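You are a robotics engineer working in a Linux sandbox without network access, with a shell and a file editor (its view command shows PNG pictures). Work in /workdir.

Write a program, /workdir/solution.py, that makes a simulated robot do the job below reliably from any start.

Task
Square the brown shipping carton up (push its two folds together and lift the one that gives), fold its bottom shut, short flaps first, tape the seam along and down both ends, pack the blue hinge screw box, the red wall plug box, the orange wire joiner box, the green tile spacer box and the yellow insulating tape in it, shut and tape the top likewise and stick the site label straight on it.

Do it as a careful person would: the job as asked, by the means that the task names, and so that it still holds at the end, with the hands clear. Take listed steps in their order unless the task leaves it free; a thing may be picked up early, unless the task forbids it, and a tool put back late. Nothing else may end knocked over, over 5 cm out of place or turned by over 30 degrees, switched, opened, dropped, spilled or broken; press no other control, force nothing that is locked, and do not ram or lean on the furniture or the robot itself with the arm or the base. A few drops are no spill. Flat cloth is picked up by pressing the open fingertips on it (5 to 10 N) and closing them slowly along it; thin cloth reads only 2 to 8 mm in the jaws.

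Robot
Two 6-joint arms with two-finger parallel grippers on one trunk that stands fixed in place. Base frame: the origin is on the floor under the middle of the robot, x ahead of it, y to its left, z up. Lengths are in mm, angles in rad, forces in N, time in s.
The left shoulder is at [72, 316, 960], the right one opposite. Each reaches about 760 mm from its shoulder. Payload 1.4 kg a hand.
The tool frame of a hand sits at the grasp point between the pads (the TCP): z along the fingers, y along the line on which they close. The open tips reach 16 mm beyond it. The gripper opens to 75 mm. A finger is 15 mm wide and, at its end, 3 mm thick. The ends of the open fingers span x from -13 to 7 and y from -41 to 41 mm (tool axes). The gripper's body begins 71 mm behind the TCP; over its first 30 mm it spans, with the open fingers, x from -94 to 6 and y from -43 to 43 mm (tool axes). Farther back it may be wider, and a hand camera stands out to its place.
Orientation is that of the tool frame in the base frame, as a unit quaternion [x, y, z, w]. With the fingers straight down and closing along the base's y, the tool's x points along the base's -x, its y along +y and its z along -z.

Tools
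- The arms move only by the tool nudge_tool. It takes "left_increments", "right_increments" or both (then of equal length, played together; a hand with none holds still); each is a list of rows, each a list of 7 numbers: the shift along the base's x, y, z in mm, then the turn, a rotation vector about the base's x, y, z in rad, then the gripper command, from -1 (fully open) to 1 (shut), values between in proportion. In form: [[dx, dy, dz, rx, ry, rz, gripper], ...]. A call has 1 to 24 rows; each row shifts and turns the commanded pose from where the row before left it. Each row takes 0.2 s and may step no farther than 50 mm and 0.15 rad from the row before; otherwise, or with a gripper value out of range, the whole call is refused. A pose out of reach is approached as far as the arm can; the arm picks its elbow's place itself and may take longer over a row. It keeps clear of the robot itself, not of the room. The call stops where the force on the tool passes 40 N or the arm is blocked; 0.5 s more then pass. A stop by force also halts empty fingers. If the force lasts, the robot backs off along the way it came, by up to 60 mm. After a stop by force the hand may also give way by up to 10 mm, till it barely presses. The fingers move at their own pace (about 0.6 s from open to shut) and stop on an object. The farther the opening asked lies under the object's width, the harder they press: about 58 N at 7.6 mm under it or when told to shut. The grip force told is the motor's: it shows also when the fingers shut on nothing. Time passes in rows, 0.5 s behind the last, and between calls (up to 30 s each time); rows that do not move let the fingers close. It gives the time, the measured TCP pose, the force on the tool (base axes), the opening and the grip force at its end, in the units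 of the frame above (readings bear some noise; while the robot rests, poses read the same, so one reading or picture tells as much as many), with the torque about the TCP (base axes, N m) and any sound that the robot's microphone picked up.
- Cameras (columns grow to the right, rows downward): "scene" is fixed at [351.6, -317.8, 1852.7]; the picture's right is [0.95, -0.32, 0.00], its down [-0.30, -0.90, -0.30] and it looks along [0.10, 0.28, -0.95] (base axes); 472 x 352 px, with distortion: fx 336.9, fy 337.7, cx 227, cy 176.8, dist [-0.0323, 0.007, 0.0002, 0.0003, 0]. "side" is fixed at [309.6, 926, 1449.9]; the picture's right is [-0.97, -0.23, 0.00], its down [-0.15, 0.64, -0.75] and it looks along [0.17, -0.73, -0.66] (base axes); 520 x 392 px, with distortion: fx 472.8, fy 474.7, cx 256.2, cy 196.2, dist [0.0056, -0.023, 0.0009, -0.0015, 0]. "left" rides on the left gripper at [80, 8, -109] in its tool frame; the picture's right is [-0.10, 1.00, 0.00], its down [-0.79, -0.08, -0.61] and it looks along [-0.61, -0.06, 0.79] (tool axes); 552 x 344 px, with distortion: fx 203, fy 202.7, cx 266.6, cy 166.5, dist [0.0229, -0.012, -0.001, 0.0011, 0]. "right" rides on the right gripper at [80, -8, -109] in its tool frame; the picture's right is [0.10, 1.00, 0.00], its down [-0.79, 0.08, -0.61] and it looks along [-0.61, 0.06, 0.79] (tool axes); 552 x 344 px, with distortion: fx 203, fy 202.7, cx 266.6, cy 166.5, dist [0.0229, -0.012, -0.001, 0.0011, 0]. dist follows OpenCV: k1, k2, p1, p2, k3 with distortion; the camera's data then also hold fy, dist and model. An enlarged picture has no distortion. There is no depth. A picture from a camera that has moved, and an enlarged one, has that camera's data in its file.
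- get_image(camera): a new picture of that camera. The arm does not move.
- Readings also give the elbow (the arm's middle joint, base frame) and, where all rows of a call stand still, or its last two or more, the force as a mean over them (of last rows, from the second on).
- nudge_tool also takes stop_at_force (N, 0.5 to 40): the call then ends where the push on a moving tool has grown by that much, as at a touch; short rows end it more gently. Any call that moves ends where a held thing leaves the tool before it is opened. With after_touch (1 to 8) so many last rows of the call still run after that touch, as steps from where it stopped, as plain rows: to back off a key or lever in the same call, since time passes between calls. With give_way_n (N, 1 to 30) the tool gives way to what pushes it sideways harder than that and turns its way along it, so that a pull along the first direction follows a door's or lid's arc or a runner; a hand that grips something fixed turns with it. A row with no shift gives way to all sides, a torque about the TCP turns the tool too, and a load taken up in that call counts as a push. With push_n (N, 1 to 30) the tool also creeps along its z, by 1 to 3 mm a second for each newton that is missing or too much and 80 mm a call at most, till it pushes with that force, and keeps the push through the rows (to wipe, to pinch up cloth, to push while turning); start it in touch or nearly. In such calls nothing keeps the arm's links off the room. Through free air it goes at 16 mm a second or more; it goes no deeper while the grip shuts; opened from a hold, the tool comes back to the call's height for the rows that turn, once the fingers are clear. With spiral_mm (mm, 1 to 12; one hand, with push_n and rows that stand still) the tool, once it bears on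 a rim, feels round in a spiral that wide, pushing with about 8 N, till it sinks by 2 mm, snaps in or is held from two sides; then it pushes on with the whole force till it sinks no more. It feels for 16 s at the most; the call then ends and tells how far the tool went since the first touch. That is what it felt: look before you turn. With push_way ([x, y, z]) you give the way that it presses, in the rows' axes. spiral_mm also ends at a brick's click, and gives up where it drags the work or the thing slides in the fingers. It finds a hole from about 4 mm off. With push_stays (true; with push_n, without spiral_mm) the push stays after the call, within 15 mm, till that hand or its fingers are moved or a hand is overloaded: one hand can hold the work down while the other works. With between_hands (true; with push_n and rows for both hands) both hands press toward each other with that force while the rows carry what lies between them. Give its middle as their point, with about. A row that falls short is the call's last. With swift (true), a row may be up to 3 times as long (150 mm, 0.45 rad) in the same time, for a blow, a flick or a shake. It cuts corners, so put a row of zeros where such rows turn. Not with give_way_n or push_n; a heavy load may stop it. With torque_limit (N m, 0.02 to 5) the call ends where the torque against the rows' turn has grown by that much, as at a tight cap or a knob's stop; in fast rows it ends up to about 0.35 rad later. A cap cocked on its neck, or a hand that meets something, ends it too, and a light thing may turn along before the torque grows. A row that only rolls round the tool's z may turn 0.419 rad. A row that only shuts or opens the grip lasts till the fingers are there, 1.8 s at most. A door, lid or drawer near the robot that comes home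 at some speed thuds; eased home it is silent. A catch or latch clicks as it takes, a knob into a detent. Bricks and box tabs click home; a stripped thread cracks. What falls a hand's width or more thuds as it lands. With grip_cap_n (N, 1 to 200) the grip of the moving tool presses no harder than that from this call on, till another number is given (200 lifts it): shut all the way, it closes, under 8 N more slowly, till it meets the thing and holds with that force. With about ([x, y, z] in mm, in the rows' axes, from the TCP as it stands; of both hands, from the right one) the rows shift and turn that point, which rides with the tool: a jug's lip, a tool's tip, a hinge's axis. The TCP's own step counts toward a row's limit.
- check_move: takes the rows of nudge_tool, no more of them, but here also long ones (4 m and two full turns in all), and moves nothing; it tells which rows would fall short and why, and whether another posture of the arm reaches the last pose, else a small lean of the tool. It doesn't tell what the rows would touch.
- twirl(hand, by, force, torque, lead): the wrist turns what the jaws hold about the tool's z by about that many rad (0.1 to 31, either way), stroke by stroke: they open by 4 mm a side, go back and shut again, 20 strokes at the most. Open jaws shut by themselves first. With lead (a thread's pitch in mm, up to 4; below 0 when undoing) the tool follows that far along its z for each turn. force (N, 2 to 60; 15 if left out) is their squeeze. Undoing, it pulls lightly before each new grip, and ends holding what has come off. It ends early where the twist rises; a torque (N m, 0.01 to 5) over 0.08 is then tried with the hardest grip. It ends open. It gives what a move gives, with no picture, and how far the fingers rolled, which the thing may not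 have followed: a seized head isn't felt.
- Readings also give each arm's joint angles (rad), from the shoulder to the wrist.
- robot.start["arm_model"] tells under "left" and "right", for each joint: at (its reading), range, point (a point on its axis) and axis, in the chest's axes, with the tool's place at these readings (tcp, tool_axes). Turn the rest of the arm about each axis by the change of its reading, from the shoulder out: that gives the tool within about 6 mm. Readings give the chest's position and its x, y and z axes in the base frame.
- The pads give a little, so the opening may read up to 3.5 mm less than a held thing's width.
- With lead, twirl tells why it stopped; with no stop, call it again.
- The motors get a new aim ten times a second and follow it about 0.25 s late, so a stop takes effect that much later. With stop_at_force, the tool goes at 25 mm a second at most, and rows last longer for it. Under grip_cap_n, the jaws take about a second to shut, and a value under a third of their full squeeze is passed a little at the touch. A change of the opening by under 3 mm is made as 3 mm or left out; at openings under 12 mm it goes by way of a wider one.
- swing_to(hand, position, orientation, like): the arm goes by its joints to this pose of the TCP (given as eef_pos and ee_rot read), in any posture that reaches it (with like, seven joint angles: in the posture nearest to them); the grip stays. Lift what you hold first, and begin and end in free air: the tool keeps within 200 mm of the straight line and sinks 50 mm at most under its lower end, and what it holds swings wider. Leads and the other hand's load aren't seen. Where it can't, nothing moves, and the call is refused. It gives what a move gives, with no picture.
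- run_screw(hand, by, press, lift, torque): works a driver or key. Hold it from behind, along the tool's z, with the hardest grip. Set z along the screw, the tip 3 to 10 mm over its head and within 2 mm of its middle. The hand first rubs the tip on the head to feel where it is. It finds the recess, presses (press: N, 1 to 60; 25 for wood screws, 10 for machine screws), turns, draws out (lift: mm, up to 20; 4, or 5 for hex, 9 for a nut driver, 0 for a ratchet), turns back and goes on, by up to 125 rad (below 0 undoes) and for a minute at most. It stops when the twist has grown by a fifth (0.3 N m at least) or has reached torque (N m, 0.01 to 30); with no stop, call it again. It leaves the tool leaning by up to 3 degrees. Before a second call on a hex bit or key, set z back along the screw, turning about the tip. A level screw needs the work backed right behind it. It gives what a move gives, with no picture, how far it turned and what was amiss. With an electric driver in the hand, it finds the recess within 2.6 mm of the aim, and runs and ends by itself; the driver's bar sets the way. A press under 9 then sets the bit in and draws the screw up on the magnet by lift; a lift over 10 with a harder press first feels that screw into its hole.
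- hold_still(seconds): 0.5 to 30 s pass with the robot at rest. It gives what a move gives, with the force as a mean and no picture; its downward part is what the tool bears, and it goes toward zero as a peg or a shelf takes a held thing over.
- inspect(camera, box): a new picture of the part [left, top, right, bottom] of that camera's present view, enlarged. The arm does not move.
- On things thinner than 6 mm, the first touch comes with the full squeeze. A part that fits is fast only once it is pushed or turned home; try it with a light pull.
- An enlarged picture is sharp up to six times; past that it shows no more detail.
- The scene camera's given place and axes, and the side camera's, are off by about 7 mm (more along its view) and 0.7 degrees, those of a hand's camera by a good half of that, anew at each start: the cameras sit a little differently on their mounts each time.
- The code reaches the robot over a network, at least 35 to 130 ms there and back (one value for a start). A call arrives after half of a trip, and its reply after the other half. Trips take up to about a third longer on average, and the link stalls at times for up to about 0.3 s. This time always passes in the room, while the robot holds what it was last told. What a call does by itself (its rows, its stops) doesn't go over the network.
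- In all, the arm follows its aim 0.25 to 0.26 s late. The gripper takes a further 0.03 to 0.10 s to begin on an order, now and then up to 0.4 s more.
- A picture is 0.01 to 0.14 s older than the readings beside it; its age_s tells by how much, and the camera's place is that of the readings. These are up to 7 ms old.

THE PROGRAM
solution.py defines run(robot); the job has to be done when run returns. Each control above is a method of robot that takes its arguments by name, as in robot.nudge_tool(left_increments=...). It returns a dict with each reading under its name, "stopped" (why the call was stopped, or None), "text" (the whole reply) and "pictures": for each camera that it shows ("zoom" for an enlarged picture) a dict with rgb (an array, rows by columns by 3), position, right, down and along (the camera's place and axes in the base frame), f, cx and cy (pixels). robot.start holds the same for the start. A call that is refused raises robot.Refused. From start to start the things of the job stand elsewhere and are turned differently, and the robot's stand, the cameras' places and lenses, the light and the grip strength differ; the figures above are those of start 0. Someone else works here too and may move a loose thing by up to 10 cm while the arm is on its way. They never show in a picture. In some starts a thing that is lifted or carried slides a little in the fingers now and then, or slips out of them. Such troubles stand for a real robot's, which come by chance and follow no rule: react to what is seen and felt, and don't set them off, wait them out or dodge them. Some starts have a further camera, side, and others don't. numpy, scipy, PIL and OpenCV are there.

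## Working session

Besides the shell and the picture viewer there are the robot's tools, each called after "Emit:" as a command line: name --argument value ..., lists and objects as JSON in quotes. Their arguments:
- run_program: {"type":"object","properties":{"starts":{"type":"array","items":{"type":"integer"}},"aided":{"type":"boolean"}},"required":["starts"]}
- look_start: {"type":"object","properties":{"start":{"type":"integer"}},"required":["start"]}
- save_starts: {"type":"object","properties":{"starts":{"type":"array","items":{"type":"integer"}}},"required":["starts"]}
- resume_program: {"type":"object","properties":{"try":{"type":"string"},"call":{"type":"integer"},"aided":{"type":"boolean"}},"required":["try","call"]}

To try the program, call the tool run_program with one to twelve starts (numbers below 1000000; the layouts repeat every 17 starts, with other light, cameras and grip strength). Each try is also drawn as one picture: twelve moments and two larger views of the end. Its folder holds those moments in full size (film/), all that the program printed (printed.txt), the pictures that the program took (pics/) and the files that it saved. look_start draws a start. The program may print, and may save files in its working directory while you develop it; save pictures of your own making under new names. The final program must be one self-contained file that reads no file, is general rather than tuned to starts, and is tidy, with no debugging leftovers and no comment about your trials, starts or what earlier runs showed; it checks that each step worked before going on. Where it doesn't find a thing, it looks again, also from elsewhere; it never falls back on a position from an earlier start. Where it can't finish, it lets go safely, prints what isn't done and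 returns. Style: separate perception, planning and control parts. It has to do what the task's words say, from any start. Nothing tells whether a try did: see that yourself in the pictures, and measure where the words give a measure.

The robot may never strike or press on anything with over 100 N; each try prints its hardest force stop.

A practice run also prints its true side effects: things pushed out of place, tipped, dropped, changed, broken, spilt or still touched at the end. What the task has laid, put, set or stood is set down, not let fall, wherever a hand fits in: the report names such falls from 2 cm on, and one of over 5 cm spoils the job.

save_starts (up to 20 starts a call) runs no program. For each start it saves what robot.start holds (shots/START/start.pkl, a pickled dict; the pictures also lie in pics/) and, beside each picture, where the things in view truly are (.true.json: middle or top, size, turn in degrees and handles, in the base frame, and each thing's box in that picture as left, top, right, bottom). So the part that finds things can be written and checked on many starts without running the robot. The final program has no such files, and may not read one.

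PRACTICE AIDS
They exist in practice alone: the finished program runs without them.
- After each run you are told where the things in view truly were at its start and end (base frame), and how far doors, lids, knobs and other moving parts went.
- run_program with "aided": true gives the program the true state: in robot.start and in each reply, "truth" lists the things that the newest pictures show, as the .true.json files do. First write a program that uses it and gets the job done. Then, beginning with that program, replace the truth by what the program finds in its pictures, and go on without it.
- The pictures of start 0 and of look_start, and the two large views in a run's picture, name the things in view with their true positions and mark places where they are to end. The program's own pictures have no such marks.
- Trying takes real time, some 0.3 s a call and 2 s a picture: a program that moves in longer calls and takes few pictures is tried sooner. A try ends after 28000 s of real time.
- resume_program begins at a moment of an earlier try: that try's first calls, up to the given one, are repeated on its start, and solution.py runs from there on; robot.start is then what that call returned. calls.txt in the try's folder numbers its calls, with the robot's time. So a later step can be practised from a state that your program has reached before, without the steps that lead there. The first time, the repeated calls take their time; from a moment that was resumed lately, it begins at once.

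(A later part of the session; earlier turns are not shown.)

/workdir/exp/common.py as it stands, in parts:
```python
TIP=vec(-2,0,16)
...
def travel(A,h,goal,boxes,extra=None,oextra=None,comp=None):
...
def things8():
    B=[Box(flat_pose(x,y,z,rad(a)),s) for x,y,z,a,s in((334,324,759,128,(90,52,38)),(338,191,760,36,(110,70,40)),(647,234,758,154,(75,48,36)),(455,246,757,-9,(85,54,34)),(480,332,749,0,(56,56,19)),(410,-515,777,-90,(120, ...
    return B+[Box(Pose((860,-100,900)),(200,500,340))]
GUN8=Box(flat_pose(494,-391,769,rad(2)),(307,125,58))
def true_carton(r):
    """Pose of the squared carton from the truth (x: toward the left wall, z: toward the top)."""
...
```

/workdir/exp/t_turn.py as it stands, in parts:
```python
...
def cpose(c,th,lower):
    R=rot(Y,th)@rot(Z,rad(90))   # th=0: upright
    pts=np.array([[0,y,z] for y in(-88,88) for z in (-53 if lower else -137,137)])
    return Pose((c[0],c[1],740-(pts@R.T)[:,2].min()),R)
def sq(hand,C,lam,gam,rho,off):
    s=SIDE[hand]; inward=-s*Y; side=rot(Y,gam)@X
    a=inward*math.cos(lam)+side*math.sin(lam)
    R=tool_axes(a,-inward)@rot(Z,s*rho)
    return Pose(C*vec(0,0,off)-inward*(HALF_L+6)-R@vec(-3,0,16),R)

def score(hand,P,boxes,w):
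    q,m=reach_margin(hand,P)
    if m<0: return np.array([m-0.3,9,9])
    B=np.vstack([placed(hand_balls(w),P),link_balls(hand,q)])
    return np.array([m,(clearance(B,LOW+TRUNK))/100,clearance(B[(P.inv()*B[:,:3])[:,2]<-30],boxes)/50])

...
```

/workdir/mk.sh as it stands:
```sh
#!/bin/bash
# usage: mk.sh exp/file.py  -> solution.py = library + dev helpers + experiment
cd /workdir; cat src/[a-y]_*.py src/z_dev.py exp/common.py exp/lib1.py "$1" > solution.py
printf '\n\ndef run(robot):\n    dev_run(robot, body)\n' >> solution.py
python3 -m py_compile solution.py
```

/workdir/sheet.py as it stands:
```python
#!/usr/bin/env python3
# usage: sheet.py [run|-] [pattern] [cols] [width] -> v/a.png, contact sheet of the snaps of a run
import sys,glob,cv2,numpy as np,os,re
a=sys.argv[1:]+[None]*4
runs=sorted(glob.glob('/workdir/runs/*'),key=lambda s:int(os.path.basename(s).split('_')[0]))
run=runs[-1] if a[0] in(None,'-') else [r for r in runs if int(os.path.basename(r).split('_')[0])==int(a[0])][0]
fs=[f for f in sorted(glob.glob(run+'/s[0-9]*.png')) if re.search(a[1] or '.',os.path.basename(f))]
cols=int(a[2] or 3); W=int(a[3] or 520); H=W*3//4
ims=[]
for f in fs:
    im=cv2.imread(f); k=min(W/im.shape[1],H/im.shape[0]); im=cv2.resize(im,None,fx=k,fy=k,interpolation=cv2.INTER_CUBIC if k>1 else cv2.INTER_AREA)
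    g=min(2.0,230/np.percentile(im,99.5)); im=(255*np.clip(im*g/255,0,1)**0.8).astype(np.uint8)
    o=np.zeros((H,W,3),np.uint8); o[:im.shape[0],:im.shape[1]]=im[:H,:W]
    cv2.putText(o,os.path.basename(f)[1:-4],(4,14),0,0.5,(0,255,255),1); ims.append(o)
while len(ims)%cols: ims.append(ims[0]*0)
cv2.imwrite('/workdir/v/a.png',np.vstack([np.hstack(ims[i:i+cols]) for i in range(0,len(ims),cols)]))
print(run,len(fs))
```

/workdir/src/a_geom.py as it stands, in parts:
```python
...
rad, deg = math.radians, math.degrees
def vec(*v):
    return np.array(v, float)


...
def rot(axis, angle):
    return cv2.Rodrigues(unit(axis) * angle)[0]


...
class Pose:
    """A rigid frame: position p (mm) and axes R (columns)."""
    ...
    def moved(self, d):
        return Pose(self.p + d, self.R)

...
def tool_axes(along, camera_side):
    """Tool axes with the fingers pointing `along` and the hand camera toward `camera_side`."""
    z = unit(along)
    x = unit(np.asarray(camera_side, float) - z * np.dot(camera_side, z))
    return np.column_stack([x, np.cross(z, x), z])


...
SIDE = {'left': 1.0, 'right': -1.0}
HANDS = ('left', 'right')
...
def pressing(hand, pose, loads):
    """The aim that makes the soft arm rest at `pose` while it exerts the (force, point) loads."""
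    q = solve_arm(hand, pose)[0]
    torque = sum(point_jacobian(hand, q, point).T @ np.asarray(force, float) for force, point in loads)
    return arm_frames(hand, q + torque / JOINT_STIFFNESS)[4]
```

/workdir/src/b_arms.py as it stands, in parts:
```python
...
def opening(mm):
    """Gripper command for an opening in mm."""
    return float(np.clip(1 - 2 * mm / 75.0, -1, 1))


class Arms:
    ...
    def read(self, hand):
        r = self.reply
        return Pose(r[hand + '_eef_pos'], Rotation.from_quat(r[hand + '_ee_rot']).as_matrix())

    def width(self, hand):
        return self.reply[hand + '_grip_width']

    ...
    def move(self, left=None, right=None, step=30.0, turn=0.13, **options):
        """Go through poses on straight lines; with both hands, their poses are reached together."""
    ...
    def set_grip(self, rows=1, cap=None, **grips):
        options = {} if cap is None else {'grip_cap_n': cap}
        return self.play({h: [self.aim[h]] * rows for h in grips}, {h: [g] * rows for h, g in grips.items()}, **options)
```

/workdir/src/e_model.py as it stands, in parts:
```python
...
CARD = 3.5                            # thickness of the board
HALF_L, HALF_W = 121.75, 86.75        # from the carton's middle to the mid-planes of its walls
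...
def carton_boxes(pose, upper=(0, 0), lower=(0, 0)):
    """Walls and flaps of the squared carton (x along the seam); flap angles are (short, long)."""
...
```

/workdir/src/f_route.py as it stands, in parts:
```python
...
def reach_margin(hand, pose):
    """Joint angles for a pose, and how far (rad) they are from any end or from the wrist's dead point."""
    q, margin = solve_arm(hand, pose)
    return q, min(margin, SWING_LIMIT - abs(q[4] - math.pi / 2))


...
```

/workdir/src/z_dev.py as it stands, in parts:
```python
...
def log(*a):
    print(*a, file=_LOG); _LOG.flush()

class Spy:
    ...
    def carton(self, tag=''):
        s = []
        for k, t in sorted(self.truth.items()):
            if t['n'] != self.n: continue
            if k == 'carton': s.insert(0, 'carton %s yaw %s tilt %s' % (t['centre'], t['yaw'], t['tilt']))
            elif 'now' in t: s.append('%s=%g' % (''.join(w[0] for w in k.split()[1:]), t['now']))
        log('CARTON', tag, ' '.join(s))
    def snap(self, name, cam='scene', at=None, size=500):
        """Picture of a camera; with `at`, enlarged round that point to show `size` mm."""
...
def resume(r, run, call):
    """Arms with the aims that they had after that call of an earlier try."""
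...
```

```bash
cd /workdir; ./lg | grep -v '#'
```

```text
LEAN 0 0 cam z 0.02 true lean x 1 y 2 at [425. 66.2 748.1] moved [0.3 3. 0.1] F [1. -3.4 13.7]
LEAN 18 0 cam z 0.24 true lean x 14 y 1 at [434.3 62.2 747.8] moved [0.7 2.4 -0.2] F [0.3 -4.3 13.7]
LEAN 24 0 cam z 0.33 true lean x 19 y -1 at [426.2 68.4 746.9] moved [0.4 1.8 0.4] F [2.6 -3.6 14.2]
LEAN 32 0 cam z 0.37 true lean x 22 y -0 at [419.2 77.4 747.4] moved [-1.7 1.4 -1.5] F [5.6 -4.9 20.5]
LEAN -15 0 cam z -0.08 true lean x -5 y 8 at [381.3 92.7 749.5] moved [1.2 1.3 -2.7] F [-2.6 -2.9 21.9]
LEAN -25 0 cam z -0.40 true lean x -23 y 3 at [420.9 69. 747.8] moved [0.3 2.8 -0.3] F [-2.6 -2.3 20.4]
LEAN -35 0 cam z -0.55 true lean x -33 y 4 at [418.1 69.7 747.5] moved [0.4 3. -0.3] F [-7.4 -3.7 23.7]
LEAN -43 0 cam z -0.67 true lean x -42 y 4 at [419.3 69.4 747.4] moved [-0.5 3.2 -0.8] F [-8.2 -1.7 26.2]
LEAN 0 15 cam z 0.01 true lean x 0 y -14 at [426.3 67.5 747.5] moved [1.9 1. -0.2] F [-6.9 2.6 17.2]
LEAN 0 25 cam z 0.02 true lean x 1 y -23 at [424.3 69.1 746.2] moved [2.6 1.3 0.5] F [-2.5 1.2 18.4]
LEAN 0 35 cam z 0.03 true lean x 2 y -34 at [423.3 70. 745.4] moved [2.3 0.8 -0.1] F [-4.6 3.5 18.6]
LEAN 0 45 cam z 0.03 true lean x 2 y -44 at [424.5 69.2 744.2] moved [1.7 0.4 0.3] F [-6.3 3.4 16.9]
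LEAN 0 55 cam z 0.04 true lean x 2 y -55 at [424.3 68.2 743.9] moved [1.6 0.7 -0.1] F [-5.4 3.6 16.8]
LEAN -25 30 cam z -0.40 true lean x -24 y -27 at [416.5 73.4 745.3] moved [8.9 -2. 0.6] F [-7. 3.8 20.2]
```

```bash
cd /workdir; ./lg | sed -n 17,28p | cut -c1-330; cat exp/t_turn.py
```

```text
 #14 t27 nudge L [417.8 80. 767.3] F[2.8 -2.9 8.2] w0.0 R [313.8 -112.8 958.5] F[0.2 -0.4 -0.1] w75.0 left hand out of reach, approached as far as the arm can: row 1 (row 1: joint 4 at its end (1 is at the shoulder); short by 7.0 mm and 0.105 rad)
 #15 t29 nudge L [416.6 80.4 765.6] F[1.6 -0.8 16.1] w0.0 R [313.8 -112.9 958.5] F[-0.2 0.5 0.9] w75.0 left hand out of reach, approached as far as the arm can: row 5 (row 5: joint 4 at its end (1 is at the shoulder); short by 7.0 mm and 0.017 rad)
 #16 t30 nudge L [415. 81.8 764.1] F[5.6 -4.9 20.5] w0.0 R [313.8 -112.8 958.5] F[0.5 -0.2 0. ] w75.0 left hand out of reach, approached as far as the arm can: row 5 (row 5: joint 4 at its end (1 is at the shoulder); short by 4.0 mm and 0.017 rad)
LEAN 32 0 cam z 0.37 true lean x 22 y -0 at [419.2 77.4 747.4] moved [-1.7 1.4 -1.5] F [5.6 -4.9 20.5]
 #17 t31 nudge L [400.9 91.7 766.4] F[1.3 -2.8 12.6] w0.0 R [313.8 -112.8 958.5] F[-0.5 -0.5 0.4] w75.0
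 #18 t33 nudge L [392.6 90.9 764.3] F[-2.5 -1.4 17.9] w0.0 R [313.8 -112.8 958.5] F[-0.5 0.1 -0.2] w75.0
 #19 t36 nudge L [385.5 93. 766. ] F[1.8 -1.2 1.6] w0.0 R [313.8 -112.9 958.5] F[0.3 0.8 -1.4] w75.0 stops so far: 1, the hardest at 42 N stopped in row 10 (left hand): the force on the tool passed its limit at 42 N (the readings are from after the stop); the commanded pose is now the measured one
 #20 t38 nudge L [386.2 94.6 763.4] F[-2.6 -2.9 21.9] w0.0 R [313.8 -112.9 958.5] F[0.8 0. 0. ] w75.0 stops so far: 1, the hardest at 42 N
LEAN -15 0 cam z -0.08 true lean x -5 y 8 at [381.3 92.7 749.5] moved [1.2 1.3 -2.7] F [-2.6 -2.9 21.9]
 #21 t39 nudge L [383.3 96.6 773.1] F[-0.6 -0.3 -0.5] w0.0 R [313.8 -112.9 958.5] F[-0.1 0.7 -0.8] w75.0 stops so far: 1, the hardest at 42 N
 #22 t40 nudge L [431. 64.8 780.7] F[2. -1. 0.1] w0.0 R [313.8 -112.9 958.6] F[-0.4 -0.2 -0.2] w75.0 stops so far: 1, the hardest at 42 N
 #23 t43 nudge L [419.2 71.5 764.6] F[-3.4 1.7 21.3] w0.0 R [313.8 -112.9 958.6] F[-0.7 -1.4 1. ] w75.0 stops so far: 1, the hardest at 42 N
exec(open('exp/offline.py').read())
import itertools
LOW=[Box(Pose((500,500,760)),(600,700,40)),Box(Pose((500,-600,780)),(600,460,72)),Box(Pose((500,-600,770)),(600,860,58))]
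def cpose(c,th,lower):
    R=rot(Y,th)@rot(Z,rad(90))   # th=0: upright
    pts=np.array([[0,y,z] for y in(-88,88) for z in (-53 if lower else -137,137)])
    return Pose((c[0],c[1],740-(pts@R.T)[:,2].min()),R)
def sq(hand,C,lam,gam,rho,off):
    s=SIDE[hand]; inward=-s*Y; side=rot(Y,gam)@X
    a=inward*math.cos(lam)+side*math.sin(lam)
    R=tool_axes(a,-inward)@rot(Z,s*rho)
    return Pose(C*vec(0,0,off)-inward*(HALF_L+6)-R@vec(-3,0,16),R)

def score(hand,P,boxes,w):
    q,m=reach_margin(hand,P)
    if m<0: return np.array([m-0.3,9,9])
    B=np.vstack([placed(hand_balls(w),P),link_balls(hand,q)])
    return np.array([m,(clearance(B,LOW+TRUNK))/100,clearance(B[(P.inv()*B[:,:3])[:,2]<-30],boxes)/50])

for c in ((450,0),(380,0)):
  for t0,cl in((90,0),(180,1),(270,1)):
   for tot in (85,):
    ths=[0,20,45,70,tot]; Cs=[cpose(c,rad(t0+t),cl) for t in ths]
    bx=[carton_boxes(C,lower=(rad(90),rad(90)) if cl else (0,0)) for C in Cs]
    for h in HANDS:
      out=[]
      for rho,ls in((0,(10,18,25)),(180,(25,35,45))):
        res=[]
        for l0,l1,g0,up in itertools.product(ls,ls,range(-10,60,8),(0,25)):
            sc=np.array([9,9,9.]); off=Cs[0].R.T@Z*up if t0==90 else vec(0,0,13*cl+0.4*up*(t0==270))
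            for t,C,b in zip(ths,Cs,bx):
                sc=np.minimum(sc,score(h,sq(h,Pose(C*off,C.R),rad(l0+(l1-l0)*t/tot),rad(g0+t),rad(rho),0),b,44))
                if sc.min()<-0.2: break
            res.append((round(float(sc.min()),2),l0,l1,g0,up,list(np.round(sc*100).astype(int).tolist())))
        out.append((rho,sorted(res,reverse=True)[0]))
      print(c,t0,h,out)
print('flap grip')
for xc in (370,410,450,490,530):
  for dz in (0,-40):
    C=cpose((xc,0),rad(90),0); bx=carton_boxes(C); bx=[b for i,b in enumerate(bx) if i not in(2,5)]
    ok=[]
    for p in range(0,90,5):
        R=tool_axes(vec(math.cos(rad(p)),0,-math.sin(rad(p))),-Z if p<60 else -X)
        P=Pose((xc-108,122,828+dz),R); s=score('left',P,bx,20)
        if s.min()>0.08: ok.append(p)
    print(xc,dz,ok)
for x in (350,400,450,500):
    print('end',x,[max(p for p in range(0,140,2) if reach_margin('left',Pose((x,122,z),rot(Y,rad(p))@TOOL_AT_ZERO))[1]>0.08) for z in(905,995)])
```

```bash
cd /workdir; cat > exp/t_turn2.py <<'E'
exec(open('exp/t_turn.py').read().split('for c in ((450')[0])
for c in ((450,-10),(400,-10)):
  for t0,cl in((90,0),(180,1),(270,1)):
    ths=[0,20,45,70,88]; Cs=[cpose(c,rad(t0+t),cl) for t in ths]
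    bx=[carton_boxes(C,lower=(rad(90),rad(90)) if cl else (0,0)) for C in Cs]
    for h in ('left',):
      for rho,ls in((0,(8,14)),(180,(15,25,33,40))):
        res=[]
        for l0,l1,g0,oy,oz in itertools.product(ls,ls,range(-10,60,10),(-30,0,30),(-25,0,25)):
            sc=np.array([9,9,9.]); off=vec(0,oy,oz)
            for t,C,b in zip(ths,Cs,bx):
                sc=np.minimum(sc,score(h,sq(h,Pose(C*off,C.R),rad(l0+(l1-l0)*t/88),rad(g0+t),rad(rho),0),b,44))
                if sc.min()<-0.1: break
            res.append((round(float(sc.min()),2),l0,l1,g0,oy,oz,list(np.round(sc*100).astype(int).tolist())))
        print(c,t0,h,rho,sorted(res,reverse=True)[:3])
E
time python3 exp/t_turn2.py
```

```text
(450, -10) 90 left 0 [(0.13, 14, 14, 30, 30, 0, [13, 24, 81]), (0.13, 14, 14, 20, 30, 0, [13, 27, 81]), (0.1, 14, 14, 20, 30, -25, [10, 32, 81])]
(450, -10) 90 left 180 [(0.28, 40, 40, 20, 30, 25, [32, 28, 66]), (0.28, 40, 33, 20, 30, 25, [32, 28, 66]), (0.24, 40, 40, 20, 30, 0, [24, 28, 71])]
(450, -10) 180 left 0 [(0.12, 14, 14, 30, -30, -25, [13, 12, 81]), (0.11, 14, 14, 40, -30, 25, [12, 11, 81]), (0.11, 14, 14, 30, -30, 0, [13, 11, 81])]
(450, -10) 180 left 180 [(0.37, 33, 33, 20, -30, -25, [37, 42, 84]), (0.35, 33, 40, 20, -30, -25, [35, 46, 75]), (0.34, 40, 40, 20, -30, -25, [34, 46, 75])]
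(450, -10) 270 left 0 [(-0.1, 8, 8, 50, -30, 0, [3, -10, 90]), (-0.1, 8, 8, 40, -30, 0, [4, -10, 90]), (-0.1, 8, 8, 20, 0, 25, [5, -10, 90])]
(450, -10) 270 left 180 [(0.14, 40, 40, 20, -30, 25, [15, 14, 75]), (0.14, 33, 40, 20, -30, 25, [20, 14, 75]), (0.14, 25, 40, 20, -30, 25, [27, 14, 75])]
(400, -10) 90 left 0 [(0.12, 14, 14, 30, 30, 0, [12, 24, 81]), (0.12, 14, 14, 30, 30, -25, [12, 24, 81]), (0.11, 14, 14, 40, 30, 0, [11, 17, 81])]
(400, -10) 90 left 180 [(0.3, 40, 25, 30, 30, 0, [33, 30, 75]), (0.29, 40, 40, 30, 30, 25, [29, 30, 73]), (0.29, 40, 33, 30, 30, 25, [35, 29, 73])]
(400, -10) 180 left 0 [(0.12, 14, 14, 40, -30, 0, [12, 15, 81]), (0.12, 14, 14, 40, -30, -25, [12, 16, 81]), (0.12, 14, 14, 30, -30, -25, [12, 12, 81])]
(400, -10) 180 left 180 [(0.34, 33, 40, 30, -30, 0, [34, 41, 75]), (0.34, 33, 33, 30, -30, 0, [34, 36, 84]), (0.34, 33, 33, 30, -30, -25, [34, 37, 84])]
(400, -10) 270 left 0 [(-0.1, 8, 8, 50, -30, 0, [3, -10, 90]), (-0.1, 8, 8, 40, -30, 0, [4, -10, 90]), (-0.11, 14, 14, 30, -30, -25, [15, -11, 81])]
(400, -10) 270 left 180 [(0.12, 15, 40, 20, -30, 25, [14, 12, 75]), (0.09, 25, 40, 20, -30, 25, [9, 14, 75]), (0.08, 40, 40, 30, -30, 25, [29, 8, 75])]
real	0m13.058s
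user	0m13.011s
sys	0m0.077s
```

```bash
cd /workdir; cat > exp/lib1.py <<'E'
SV=((450,-30,870),700)
def look(r,name): r.snap(name,'side',*SV); r.carton(); return true_carton(r)
def pinch_pose(h,C,P,gam,lam=35,rho=0):
    s=SIDE[h]; inward=-s*C.R[:,0]*np.sign(C.R[1,0]); f=np.cross(-s*inward,Z); side=f*math.cos(rad(gam))-Z*math.sin(rad(gam))
    a=inward*math.cos(rad(lam))+side*math.sin(rad(lam))
    R=tool_axes(a,-inward)@rot(Z,s*rad(rho))
    return Pose(P-inward*(HALF_L+CARD/2+1)-R@vec(3 if rho else -3,0,16),R),inward
def quarter(r,A,C,closed,dest,off,F=7,g0=22,lam=33,rho=180,w=44,others=None):
    pp=lambda h,C,P,g:pinch_pose(h,C,P,g,lam,rho)
    boxes=things8()+[GUN8]+carton_boxes(C,lower=(rad(90),rad(90)) if closed else (0,0))
    com=np.array(off,float); P=C*com
    pre={}; A.set_grip(left=opening(w),right=opening(w))
    for h in HANDS:
        T,i=pp(h,C,P,g0); travel(A,h,T.moved(-i*25),boxes); pre[h]=(T,i)
    A.move(**{h:pressing(h,T,[(i*F,T*TIP)]) for h,(T,i) in pre.items()},step=5)
    look(r,'pinch')
    corners=np.array([[0,y,z] for y in(-88.5,88.5) for z in(-53 if closed else -137,137)])
    yaw=math.atan2(C.R[1,0],C.R[0,0])-math.pi/2
    def at(th,lift,t):
        R=rot(Z,-yaw*t)@rot(C.R[:,0],rad(th))@C.R
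        D=Pose((0,0,0),R); low=(D*corners)[:,2].min()
        xy=C.p[:2]+(np.array(dest)-C.p[:2])*t
        return Pose((xy[0],xy[1],740-low+lift),R)
    def go(Ds,gams,dz=0,**k):
        path={h:[] for h in HANDS}
        for D,g in zip(Ds,gams):
            for h in HANDS:
                T,i=pp(h,D,D*com,g); path[h].append(pressing(h,T,[(i*F+Z*dz,T*TIP)]))
        log('margins',[round(min(reach_margin(h,T)[1] for T in path[h]),2) for h in HANDS])
        A.move(**path,step=12,turn=0.07)
    ts=np.linspace(0,1,9)
    go([at(90*t,15,t) for t in ts],g0+90*ts,0.6); look(r,'90')
    end=at(90,0,1); go([end],[g0+90],-1)
    rel={h:pp(h,end,end*com,g0+90) for h in HANDS}
    A.move(**{h:T.moved(-i*30) for h,(T,i) in rel.items()},step=6)
    return look(r,'free')
E
cat > exp/h1.py <<'E'
def body(r):
    A=resume(r,14,55)
    C=look(r,'a')
    C=quarter(r,A,C,0,(450,-10),(0,28,18))
E
./mk.sh exp/h1.py && echo ok
```

```text
ok
```

Emit:
resume_program --try "014_start8" --call 55 --aided true

```text
start 8: the program ran to its end; ended at 113 s after 14 calls; force stops 0; side effects: px carton back is still touched; picture: runs/024_start8/film.png
truly, at the start (base frame, mm): brown shipping carton middle [470.0, 0.0, 742.0], turned -90.0 degrees; blue hinge screw box middle [334.0, 324.0, 759.0], turned 128.0 degrees; brown shipping carton inside top [425.0, 0.0, 828.0], turned -90.0 degrees; red wall plug box middle [338.0, 191.0, 760.0], turned 36.0 degrees; orange wire joiner box middle [647.0, 234.0, 758.0], turned 154.0 degrees; green tile spacer box middle [455.0, 246.0, 757.0], turned -9.0 degrees; yellow insulating tape middle [480.0, 332.0, 749.0], turned 23.0 degrees; site label middle [390.0, -515.0, 815.0], turned -90.0 degrees; brown shipping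 carton back bottom flap middle [376.0, -170.0, 752.0], turned to 0.0 degrees (shut 90.0, open 0.0); brown shipping carton front bottom flap middle [376.0, 0.0, 742.0], turned to 0.0 degrees (shut 90.0, open 0.0); brown shipping carton back wall middle [470.0, -170.0, 752.0], turned to 178.0 degrees (shut 90.0, open 0.0); brown shipping carton left bottom flap middle [380.0, 35.0, 749.0], turned to 0.0 degrees (shut 90.0, open 0.0); brown shipping carton left wall middle [470.0, 35.0, 749.0], turned to 2.0 degrees (shut 90.0, open 0.0); brown shipping carton back top flap middle [564.0, -170.0, 752.0], turned to 0.0 degrees (shut 90.0, open 0.0); brown shipping carton right top flap middle [560.0, -205.0, 745.0], turned to -0.0 degrees (shut 90.0, open 0.0); brown shipping carton left top flap middle [560.0, 35.0, 749.0], turned to 0.0 degrees (shut 90.0, open 0.0)
truly, at the end (base frame, mm): brown shipping carton middle [479.0, -4.0, 745.0], turned -91.0 degrees; blue hinge screw box middle [334.0, 324.0, 759.0], turned 128.0 degrees; brown shipping carton inside top [439.0, -4.0, 834.0], turned -91.0 degrees; red wall plug box middle [337.0, 193.0, 760.0], turned 35.0 degrees; orange wire joiner box middle [647.0, 234.0, 758.0], turned 154.0 degrees; green tile spacer box middle [455.0, 246.0, 757.0], turned -9.0 degrees; yellow insulating tape middle [480.0, 332.0, 749.0], turned 23.0 degrees; site label middle [390.0, -515.0, 815.0], turned -90.0 degrees; brown shipping carton left wall middle [485.0, 85.0, 826.0], turned to 67.2 degrees (shut 90.0, open 0.0); brown shipping carton right wall middle [481.0, -159.0, 824.0], turned to 67.2 degrees (shut 90.0, open 0.0); brown shipping carton back wall middle [487.0, -70.0, 905.0], turned to 112.8 degrees (shut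 90.0, open 0.0); brown shipping carton left bottom flap middle [395.0, 85.0, 831.0], turned to 1.3 degrees (shut 90.0, open 0.0); brown shipping carton left top flap middle [575.0, 83.0, 820.0], turned to 0.0 degrees (shut 90.0, open 0.0); brown shipping carton right top flap middle [571.0, -160.0, 819.0], turned to 0.0 degrees (shut 90.0, open 0.0); brown shipping carton back top flap middle [581.0, -71.0, 899.0], turned to 0.1 degrees (shut 90.0, open 0.0); brown shipping carton right bottom flap middle [392.0, -158.0, 830.0], turned to 0.0 degrees (shut 90.0, open 0.0)
truly, parts that move: brown shipping carton back bottom flap turns from 90 (shut) to 0 (open) degrees: 0 at the start, -0.1 to 0 on the way, -0.1 at the end; brown shipping carton front bottom flap turns from 90 (shut) to 0 (open) degrees: 0 at the start, 0 to 0 on the way, -0 at the end; brown shipping carton back wall turns from 90 (shut) to 0 (open) degrees: 178 at the start, 89.3 to 178 on the way, 112.8 at the end; brown shipping carton left bottom flap turns from 90 (shut) to 0 (open) degrees: 0 at the start, 0 to 1.3 on the way, 1.3 at the end; brown shipping carton left wall turns from 90 (shut) to 0 (open) degrees: 2 at the start, 2 to 90.7 on the way, 67.2 at the end; brown shipping carton back top flap turns from 90 (shut) to 0 (open) degrees: 0 at the start, 0 to 0.1 on the way, 0.1 at the end; brown shipping carton right top flap turns from 90 (shut) to 0 (open) degrees: -0 at the start, -0 to -0 on the way, 0 at the end; brown shipping carton left top flap turns from 90 (shut) to 0 (open) degrees: 0 at the start, 0 to 0 on the way, 0 at the end
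```

```bash
cd /workdir; ./lg; ./sheet.py - . 2 600
```

```text
CARTON carton [477.0, 8.0, 742.0] yaw -89.0 tilt 0 bbf=-0.1 bw=89.4 fbf=-0 lbf=1.3 rbf=0 rtf=0 rw=90.6
TRUE carton [476.9 9.1 828.6] x [-1.4 100. -0.4] z [100. 1.4 -0.1] n 8 res 0.8
 #58 t81 nudge L [287.8 -18.2 780.2] F[0. -0.4 -0.6] w44.3 R [437.2 -255.7 832.1] F[1.1 0.3 0.1] w44.2
 travel left clear 2 -> 26 margin 0.39
 #59 t91 nudge L [323.7 -132.5 990. ] F[-2. 2.5 -0.7] w44.3 R [436.9 -255.6 831.9] F[-0.6 -0.4 0.3] w44.2
 #60 t96 nudge L [489.2 174.2 861.3] F[1.1 0.1 0. ] w44.3 R [436.8 -255.8 831.8] F[0.3 -0.4 0. ] w44.2
 travel right clear 52 -> 26 margin 0.41
 #61 t100 nudge L [488.8 174.2 861. ] F[0.5 -0.1 0.7] w44.3 R [493.7 -156.4 863.1] F[0.3 -0.6 1.5] w44.2
 #62 t102 nudge L [481.7 145.9 861. ] F[0.6 6. 1.2] w44.4 R [486.4 -128.9 863.1] F[1. -6.8 0.1] w44.3
CARTON carton [480.0, 8.0, 742.0] yaw -89.0 tilt 0 btf=0 bw=89.3 lbf=1.3 ltf=0 lw=90.7 rbf=0 rtf=0 rw=90.7
TRUE carton [479.9 9.2 828.8] x [-1.6 100. -0.2] z [100. 1.6 -0.1] n 9 res 1.0
margins [0.29, 0.21]
 #64 t108 nudge L [484.2 114.3 924.5] F[-1.7 1.9 4.4] w44.2 R [489.1 -132.7 934. ] F[-3.6 -3. 6.8] w44.0
 #65 t109 nudge L [486.6 113.8 918.8] F[-3.1 2.5 5.5] w44.2 R [491.6 -137.1 934.9] F[-0.5 -5.1 9.3] w43.8
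CARTON carton [479.0, -4.0, 742.0] yaw -91.0 tilt 0 btf=0.1 bw=96.5 lbf=1.3 ltf=0 lw=83.5 rbf=0 rtf=0 rw=83.5
TRUE carton [479. -14.5 828.3] x [2. 100. 2.4] z [100. -2. -0.4] n 9 res 8.5
margins [0.33, 0.25]
 #67 t110 nudge L [478.7 120. 867.5] F[0.9 3.1 -0.3] w44.3 R [496.9 -138.1 933.3] F[-0.3 -3.9 13.6] w43.8
 #68 t112 nudge L [480.2 157.6 866.3] F[2.7 0.7 -1.2] w44.3 R [500.3 -183.3 921.4] F[-3.3 -3.8 12.3] w43.8
CARTON carton [479.0, -4.0, 745.0] yaw -91.0 tilt 3 btf=0.1 bw=112.8 lbf=1.3 ltf=0 lw=67.2 rbf=0 rtf=0 rw=67.2
TRUE carton [482.9 -39.9 824.4] x [3.2 99.6 8.1] z [99.7 -2.7 -6.8] n 9 res 28.8
/workdir/runs/024_start8 4
```

View /workdir/v/a.png

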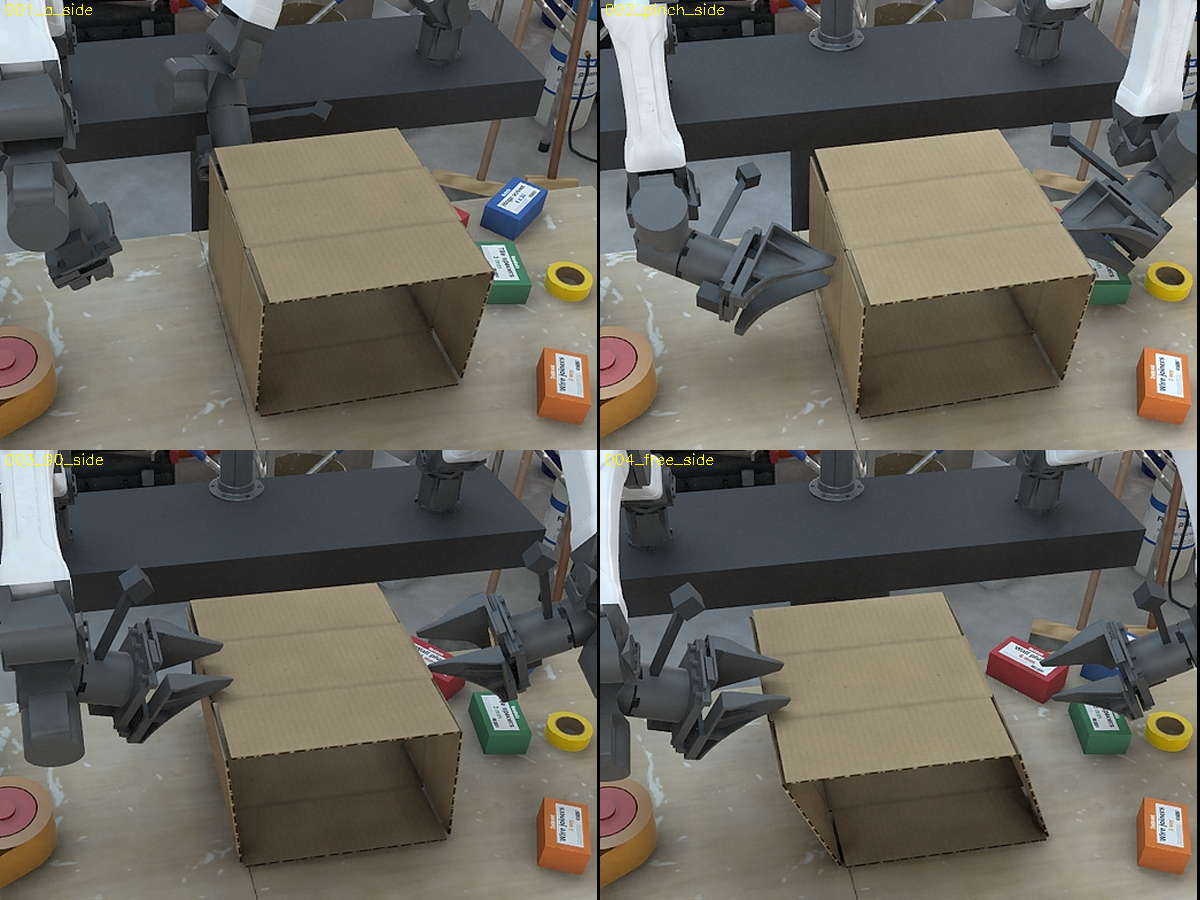

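```bash
cd /workdir; cat > exp/h3.py <<'E'
def body(r):
    A=resume(r,24,61)
    C=look(r,'a')
    for lam,g,F,w in ((33,22,7,44),(33,50,7,44),(33,80,7,44),(33,110,7,44),(20,110,7,44),(20,70,7,44),(20,30,7,44),(33,50,13,44),(42,50,7,44),(33,50,7,0)):
        if abs(A.width('left')-w)>3: A.set_grip(left=opening(w),right=opening(w))
        T={h:pinch_pose(h,C,C*vec(0,10,0),g,lam,180) for h in HANDS}
        A.move(**{h:t.moved(-i*15) for h,(t,i) in T.items()})
        A.move(**{h:pressing(h,t,[(i*F,t*TIP)]) for h,(t,i) in T.items()},step=8)
        A.move(**{h:pressing(h,t.moved(Z*22),[(i*F+Z*.6,t*TIP+Z*22)]) for h,(t,i) in T.items()},step=8)
        r.snap('t','side',*SV); K=true_carton(r); log('RESULT',lam,g,F,w,'rise %.1f'%(K.p[2]-828.6),'margins',[round(reach_margin(h,t)[1],2) for h,(t,i) in T.items()])
        A.move(**{h:pressing(h,t,[(i*F,t*TIP)]) for h,(t,i) in T.items()},step=8)
        A.move(**{h:t.moved(-i*15) for h,(t,i) in T.items()},step=10)
        C=look(r,'b')
E
./mk.sh exp/h3.py && echo ok
```

```text
ok
```

Emit:
resume_program --try "024_start8" --call 61 --aided true

```text
start 8: the program ran to its end; ended at 182 s after 73 calls; force stops 0; side effects: none; picture: runs/025_start8/film.png
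truly, at the start (base frame, mm): brown shipping carton middle [470.0, 0.0, 742.0], turned -90.0 degrees; blue hinge screw box middle [334.0, 324.0, 759.0], turned 128.0 degrees; brown shipping carton inside top [425.0, 0.0, 828.0], turned -90.0 degrees; red wall plug box middle [338.0, 191.0, 760.0], turned 36.0 degrees; orange wire joiner box middle [647.0, 234.0, 758.0], turned 154.0 degrees; green tile spacer box middle [455.0, 246.0, 757.0], turned -9.0 degrees; yellow insulating tape middle [480.0, 332.0, 749.0], turned 23.0 degrees; site label middle [390.0, -515.0, 815.0], turned -90.0 degrees; brown shipping carton back bottom flap middle [376.0, -170.0, 752.0], turned to 0.0 degrees (shut 90.0, open 0.0); brown shipping carton front bottom flap middle [376.0, 0.0, 742.0], turned to 0.0 degrees (shut 90.0, open 0.0); brown shipping carton back wall middle [470.0, -170.0, 752.0], turned to 178.0 degrees (shut 90.0, open 0.0); brown shipping carton left bottom flap middle [380.0, 35.0, 749.0], turned to 0.0 degrees (shut 90.0, open 0.0); brown shipping carton left wall middle [470.0, 35.0, 749.0], turned to 2.0 degrees (shut 90.0, open 0.0); brown shipping carton back top flap middle [564.0, -170.0, 752.0], turned to 0.0 degrees (shut 90.0, open 0.0); brown shipping carton right top flap middle [560.0, -205.0, 745.0], turned to -0.0 degrees (shut 90.0, open 0.0); brown shipping carton left top flap middle [560.0, 35.0, 749.0], turned to 0.0 degrees (shut 90.0, open 0.0)
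truly, at the end (base frame, mm): brown shipping carton middle [491.0, 101.0, 742.0], turned -71.0 degrees; blue hinge screw box middle [334.0, 324.0, 759.0], turned 128.0 degrees; red wall plug box middle [330.0, 205.0, 760.0], turned 26.0 degrees; orange wire joiner box middle [647.0, 234.0, 758.0], turned 154.0 degrees; green tile spacer box middle [507.0, 266.0, 757.0], turned 17.0 degrees; yellow insulating tape middle [480.0, 332.0, 749.0], turned 23.0 degrees; site label middle [390.0, -515.0, 815.0], turned -90.0 degrees; brown shipping carton left wall middle [466.0, 176.0, 818.0], turned to 59.8 degrees (shut 90.0, open 0.0); brown shipping carton right wall middle [543.0, -54.0, 816.0], turned to 59.8 degrees (shut 90.0, open 0.0); brown shipping carton right bottom flap middle [458.0, -83.0, 816.0], turned to 0.1 degrees (shut 90.0, open 0.0); brown shipping carton left bottom flap middle [381.0, 146.0, 818.0], turned to 1.3 degrees (shut 90.0, open 0.0); brown shipping carton left top flap middle [551.0, 205.0, 818.0], turned to 0.0 degrees (shut 90.0, open 0.0); brown shipping carton right top flap middle [629.0, -26.0, 816.0], turned to 0.0 degrees (shut 90.0, open 0.0); brown shipping carton back wall middle [518.0, 20.0, 893.0], turned to 120.2 degrees (shut 90.0, open 0.0); brown shipping carton back bottom flap middle [429.0, -10.0, 893.0], turned to -0.1 degrees (shut 90.0, open 0.0); brown shipping carton front bottom flap middle [402.0, 71.0, 742.0], turned to 0.2 degrees (shut 90.0, open 0.0)
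truly, parts that move: brown shipping carton back bottom flap turns from 90 (shut) to 0 (open) degrees: 0 at the start, -0.1 to 0 on the way, -0.1 at the end; brown shipping carton front bottom flap turns from 90 (shut) to 0 (open) degrees: 0 at the start, 0 to 0.2 on the way, 0.2 at the end; brown shipping carton back wall turns from 90 (shut) to 0 (open) degrees: 178 at the start, 89 to 178 on the way, 120.2 at the end; brown shipping carton left bottom flap turns from 90 (shut) to 0 (open) degrees: 0 at the start, 0 to 1.3 on the way, 1.3 at the end; brown shipping carton left wall turns from 90 (shut) to 0 (open) degrees: 2 at the start, 2 to 91 on the way, 59.8 at the end; brown shipping carton back top flap turns from 90 (shut) to 0 (open) degrees: 0 at the start, 0 to 0 on the way, 0 at the end; brown shipping carton right top flap turns from 90 (shut) to 0 (open) degrees: -0 at the start, -0 to -0 on the way, 0 at the end; brown shipping carton left top flap turns from 90 (shut) to 0 (open) degrees: 0 at the start, 0 to 0 on the way, 0 at the end
```

```bash
cd /workdir; ./lg | grep -B2 RESULT | cut -c1-200
```

```text
 #66 t104 nudge L [465. 146.2 862.1] F[1.7 5.4 -1.4] w44.3 R [469.5 -129.2 862.4] F[0.5 -5.8 -0.7] w44.2
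TRUE carton [478.8 9.5 846.2] x [-1.3 100. 0.2] z [100. 1.3 -0.2] n 9 res 1.7
RESULT 33 22 7 44 rise 17.6 margins [0.39, 0.42]
--
 #73 t112 nudge L [470.6 146.2 866.5] F[0.7 5.3 -1.5] w44.3 R [476. -128.8 868.3] F[0.5 -5.6 0.4] w44.2
TRUE carton [479.4 9.6 828.8] x [-3.1 100. -0.2] z [100. 3.1 -0.1] n 9 res 0.8
RESULT 33 50 7 44 rise 0.2 margins [np.float64(0.46), np.float64(0.47)]
--
 #80 t120 nudge L [472.8 146.5 868.2] F[-1.1 6.5 -0.9] w44.3 R [482.3 -128.2 868.6] F[0.2 -6. -0.8] w44.2
TRUE carton [479.3 9.7 828.8] x [-4.6 99.9 -0.1] z [99.9 4.6 -0.1] n 9 res 0.6
RESULT 33 80 7 44 rise 0.2 margins [np.float64(0.47), np.float64(0.47)]
--
 #87 t128 nudge L [477.4 147.2 868. ] F[0.5 6.2 0.1] w44.3 R [488.8 -126.9 867.2] F[4.7 -6.8 -1.3] w44.2
TRUE carton [479.2 10.8 828.6] x [-6.2 99.8 0.4] z [99.8 6.2 0. ] n 9 res 1.0
RESULT 33 110 7 44 rise -0.0 margins [0.46, 0.28]
--
 #94 t136 nudge L [472.7 143.5 868.7] F[0.5 2.3 -0.3] w44.3 R [485.5 -122.6 858. ] F[-1. -2.3 -2.1] w44.2
TRUE carton [479.5 14.7 839.3] x [-0.1 99.9 -4.3] z [100. 0. -0.8] n 9 res 27.1
RESULT 20 110 7 44 rise 10.7 margins [np.float64(0.25), 0.25]
--
 #101 t144 nudge L [475.5 142.8 871.5] F[1. 2.5 0.8] w44.3 R [472. -121.9 848.1] F[2.5 -3.3 -2.1] w44.2
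TRUE carton [475.4 17.6 833.8] x [-3.9 99.9 0.1] z [99.9 3.9 1.5] n 9 res 29.3
RESULT 20 70 7 44 rise 5.2 margins [np.float64(0.28), np.float64(0.2)]
--
 #108 t152 nudge L [453.5 153.8 862.1] F[-0.3 4.2 -1. ] w44.5 R [475.2 -119. 841.3] F[2. -5.7 -2.8] w44.2
TRUE carton [469.9 18.9 838.1] x [-8.1 99.7 1.8] z [99.7 8.1 -0.5] n 9 res 6.6
RESULT 20 30 7 44 rise 9.5 margins [np.float64(0.28), np.float64(0.17)]
--
 #115 t161 nudge L [439.1 130. 877.4] F[-0.6 0.1 -0.2] w44.3 R [458.6 -91.5 866.4] F[1.2 -1.4 -1.2] w44.2
TRUE carton [488. 28.5 867. ] x [-22. 95.8 -18.2] z [97.5 21.4 -5.3] n 9 res 47.0
RESULT 33 50 13 44 rise 38.4 margins [0.47, np.float64(0.43)]
--
 #122 t169 nudge L [457.1 150.4 879.9] F[-1. 1.5 0.1] w44.3 R [499.6 -86.5 846.3] F[1.4 -1.2 -2. ] w44.2
TRUE carton [504.8 42.1 845.4] x [-33.8 93.7 -8.7] z [94. 34. 1.6] n 9 res 42.5
RESULT 42 50 7 44 rise 16.8 margins [0.44, 0.48]
--
 #130 t178 nudge L [455. 166.1 872. ] F[-0.7 1.1 -1.2] w0.0 R [527.6 -71.4 835.5] F[4.9 -2.2 -3.1] w0.0
TRUE carton [500.7 52.7 829.3] x [-29.2 95.6 4. ] z [95.6 29.3 -0.5] n 10 res 37.1
RESULT 33 50 7 0 rise 0.7 margins [0.38, np.float64(0.27)]
```

```bash
cd /workdir; cat > exp/h3.py <<'E'
def body(r):
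    A=resume(r,24,61)
    C=look(r,'a')
    for lam,g,F,w in ((33,50,7,44),(33,22,7,44),(43,12,7,44),(33,35,7,44),(22,45,7,44),(25,55,7,44),(33,50,13,44),(33,50,7,44)):
        T={h:pinch_pose(h,C,C*vec(0,10,0),g,lam,180) for h in HANDS}
        A.move(**{h:t.moved(-i*15) for h,(t,i) in T.items()})
        A.move(**{h:pressing(h,t,[(i*F,t*TIP)]) for h,(t,i) in T.items()},step=8)
        if g==50: r.snap('z','side',T['right'][0]*TIP,200)
        A.move(**{h:pressing(h,t.moved(Z*22),[(i*F+Z*.6,t*TIP+Z*22)]) for h,(t,i) in T.items()},step=8)
        if g==50: r.snap('z','side',T['right'][0]*TIP,200)
        r.snap('t','side',*SV); K=true_carton(r); log('RESULT',lam,g,F,w,'rise %.1f'%(K.p[2]-828.6))
        A.move(**{h:pressing(h,t,[(i*F,t*TIP)]) for h,(t,i) in T.items()},step=8)
        A.move(**{h:t.moved(-i*15) for h,(t,i) in T.items()},step=10)
        C=look(r,'b')
E
./mk.sh exp/h3.py && echo ok
```

```text
ok
```

Emit:
resume_program --try "024_start8" --call 61 --aided true

```text
start 8: the program ran to its end; ended at 164 s after 64 calls; force stops 0; side effects: none; picture: runs/026_start8/film.png
truly, at the start (base frame, mm): brown shipping carton middle [470.0, 0.0, 742.0], turned -90.0 degrees; blue hinge screw box middle [334.0, 324.0, 759.0], turned 128.0 degrees; brown shipping carton inside top [425.0, 0.0, 828.0], turned -90.0 degrees; red wall plug box middle [338.0, 191.0, 760.0], turned 36.0 degrees; orange wire joiner box middle [647.0, 234.0, 758.0], turned 154.0 degrees; green tile spacer box middle [455.0, 246.0, 757.0], turned -9.0 degrees; yellow insulating tape middle [480.0, 332.0, 749.0], turned 23.0 degrees; site label middle [390.0, -515.0, 815.0], turned -90.0 degrees; brown shipping carton back bottom flap middle [376.0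, -170.0, 752.0], turned to 0.0 degrees (shut 90.0, open 0.0); brown shipping carton front bottom flap middle [376.0, 0.0, 742.0], turned to 0.0 degrees (shut 90.0, open 0.0); brown shipping carton back wall middle [470.0, -170.0, 752.0], turned to 178.0 degrees (shut 90.0, open 0.0); brown shipping carton left bottom flap middle [380.0, 35.0, 749.0], turned to 0.0 degrees (shut 90.0, open 0.0); brown shipping carton left wall middle [470.0, 35.0, 749.0], turned to 2.0 degrees (shut 90.0, open 0.0); brown shipping carton back top flap middle [564.0, -170.0, 752.0], turned to 0.0 degrees (shut 90.0, open 0.0); brown shipping carton right top flap middle [560.0, -205.0, 745.0], turned to -0.0 degrees (shut 90.0, open 0.0); brown shipping carton left top flap middle [560.0, 35.0, 749.0], turned to 0.0 degrees (shut 90.0, open 0.0)
truly, at the end (base frame, mm): brown shipping carton middle [509.0, 97.0, 742.0], turned -68.0 degrees; blue hinge screw box middle [334.0, 324.0, 759.0], turned 128.0 degrees; red wall plug box middle [337.0, 193.0, 760.0], turned 35.0 degrees; orange wire joiner box middle [648.0, 237.0, 758.0], turned 150.0 degrees; green tile spacer box middle [451.0, 254.0, 757.0], turned -9.0 degrees; yellow insulating tape middle [480.0, 332.0, 749.0], turned 23.0 degrees; site label middle [390.0, -515.0, 815.0], turned -90.0 degrees; brown shipping carton left wall middle [480.0, 170.0, 818.0], turned to 59.7 degrees (shut 90.0, open 0.0); brown shipping carton right wall middle [569.0, -56.0, 816.0], turned to 59.7 degrees (shut 90.0, open 0.0); brown shipping carton right bottom flap middle [486.0, -89.0, 816.0], turned to 0.0 degrees (shut 90.0, open 0.0); brown shipping carton left top flap middle [563.0, 203.0, 818.0], turned to 0.1 degrees (shut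 90.0, open 0.0); brown shipping carton left bottom flap middle [396.0, 136.0, 818.0], turned to 1.3 degrees (shut 90.0, open 0.0); brown shipping carton right top flap middle [653.0, -23.0, 816.0], turned to 0.0 degrees (shut 90.0, open 0.0); brown shipping carton back wall middle [540.0, 18.0, 892.0], turned to 120.3 degrees (shut 90.0, open 0.0); brown shipping carton back bottom flap middle [453.0, -17.0, 892.0], turned to -0.0 degrees (shut 90.0, open 0.0); brown shipping carton front top flap middle [596.0, 132.0, 743.0], turned to 1.1 degrees (shut 90.0, open 0.0)
truly, parts that move: brown shipping carton back bottom flap turns from 90 (shut) to 0 (open) degrees: 0 at the start, -0.1 to 0 on the way, -0 at the end; brown shipping carton front bottom flap turns from 90 (shut) to 0 (open) degrees: 0 at the start, 0 to 0.1 on the way, 0.1 at the end; brown shipping carton back wall turns from 90 (shut) to 0 (open) degrees: 178 at the start, 87.4 to 178 on the way, 120.3 at the end; brown shipping carton left bottom flap turns from 90 (shut) to 0 (open) degrees: 0 at the start, 0 to 1.3 on the way, 1.3 at the end; brown shipping carton left wall turns from 90 (shut) to 0 (open) degrees: 2 at the start, 2 to 92.6 on the way, 59.7 at the end; brown shipping carton back top flap turns from 90 (shut) to 0 (open) degrees: 0 at the start, 0 to 0 on the way, 0 at the end; brown shipping carton right top flap turns from 90 (shut) to 0 (open) degrees: -0 at the start, -0 to -0 on the way, 0 at the end; brown shipping carton left top flap turns from 90 (shut) to 0 (open) degrees: 0 at the start, 0 to 0.1 on the way, 0.1 at the end
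```

```bash
cd /workdir; ./lg | grep -B2 RESULT | cut -c1-200; ./sheet.py - _z_ 2 560
```

```text
 #67 t105 nudge L [469.5 146.7 868.2] F[2.4 5.5 -1.5] w44.3 R [472.1 -128.5 866.5] F[-0.8 -5.2 -2.1] w44.2
TRUE carton [477. 10.1 828.8] x [-2.5 100. -0.2] z [100. 2.5 -0. ] n 10 res 0.9
RESULT 33 50 7 44 rise 0.2
--
 #75 t113 nudge L [464. 146.5 861.6] F[0.6 6.2 -2.5] w44.3 R [473.4 -128.4 863.2] F[0.9 -6.2 -1.5] w44.2
TRUE carton [480.9 10.3 846.5] x [-3.4 99.9 0.1] z [99.9 3.4 0.1] n 10 res 1.4
RESULT 33 22 7 44 rise 17.9
--
 #82 t120 nudge L [465.6 145.4 861.8] F[0.5 7.5 -4.3] w44.4 R [475.4 -128. 861.9] F[-0.1 -6.4 -1.6] w44.2
TRUE carton [485.4 9.9 846.9] x [-3.8 99.9 -0.4] z [99.9 3.8 -1.8] n 10 res 0.7
RESULT 43 12 7 44 rise 18.3
--
 #89 t128 nudge L [472.8 148. 864.7] F[1.8 6.1 -1.9] w44.3 R [482. -126.3 866. ] F[1.1 -5.1 -2.2] w44.2
TRUE carton [489.5 12.2 830.5] x [-5.3 99.9 0.7] z [99.9 5.3 0.2] n 10 res 1.9
RESULT 33 35 7 44 rise 1.9
--
 #96 t136 nudge L [478.1 149.3 862.6] F[0.5 5.4 -2.1] w44.3 R [493.1 -125.2 861.4] F[2.8 -4.6 -3.6] w44.2
TRUE carton [489.4 12.7 842.4] x [-7.4 99.7 -2.3] z [99.7 7.3 -3.7] n 10 res 3.5
RESULT 22 45 7 44 rise 13.8
--
 #103 t144 nudge L [475. 149.4 869.8] F[0.2 6.4 -1. ] w44.3 R [492.8 -125.1 862.6] F[2.2 -5.4 -2.1] w44.2
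TRUE carton [490.4 14. 828.6] x [-9.8 99.5 0.8] z [99.5 9.8 -0.1] n 10 res 1.4
RESULT 25 55 7 44 rise -0.0
--
 #111 t152 nudge L [455.8 123.8 878.1] F[0. 0.6 -1.6] w44.3 R [476.3 -94.9 868.1] F[1.5 -1.7 -0.3] w44.2
TRUE carton [505. 22.6 871.9] x [-21.7 95.2 -21.5] z [97.6 21.1 -5. ] n 9 res 47.5
RESULT 33 50 13 44 rise 43.3
--
 #120 t161 nudge L [475.3 155.6 878.8] F[2.1 1.6 -0.6] w44.3 R [532.3 -84.9 835.9] F[2.3 -1.9 -1.6] w44.2
TRUE carton [523.1 50.5 838.5] x [-37.6 92.6 -0.2] z [92.6 37.6 -0. ] n 10 res 29.8
RESULT 33 50 7 44 rise 9.9
/workdir/runs/026_start8 6
```

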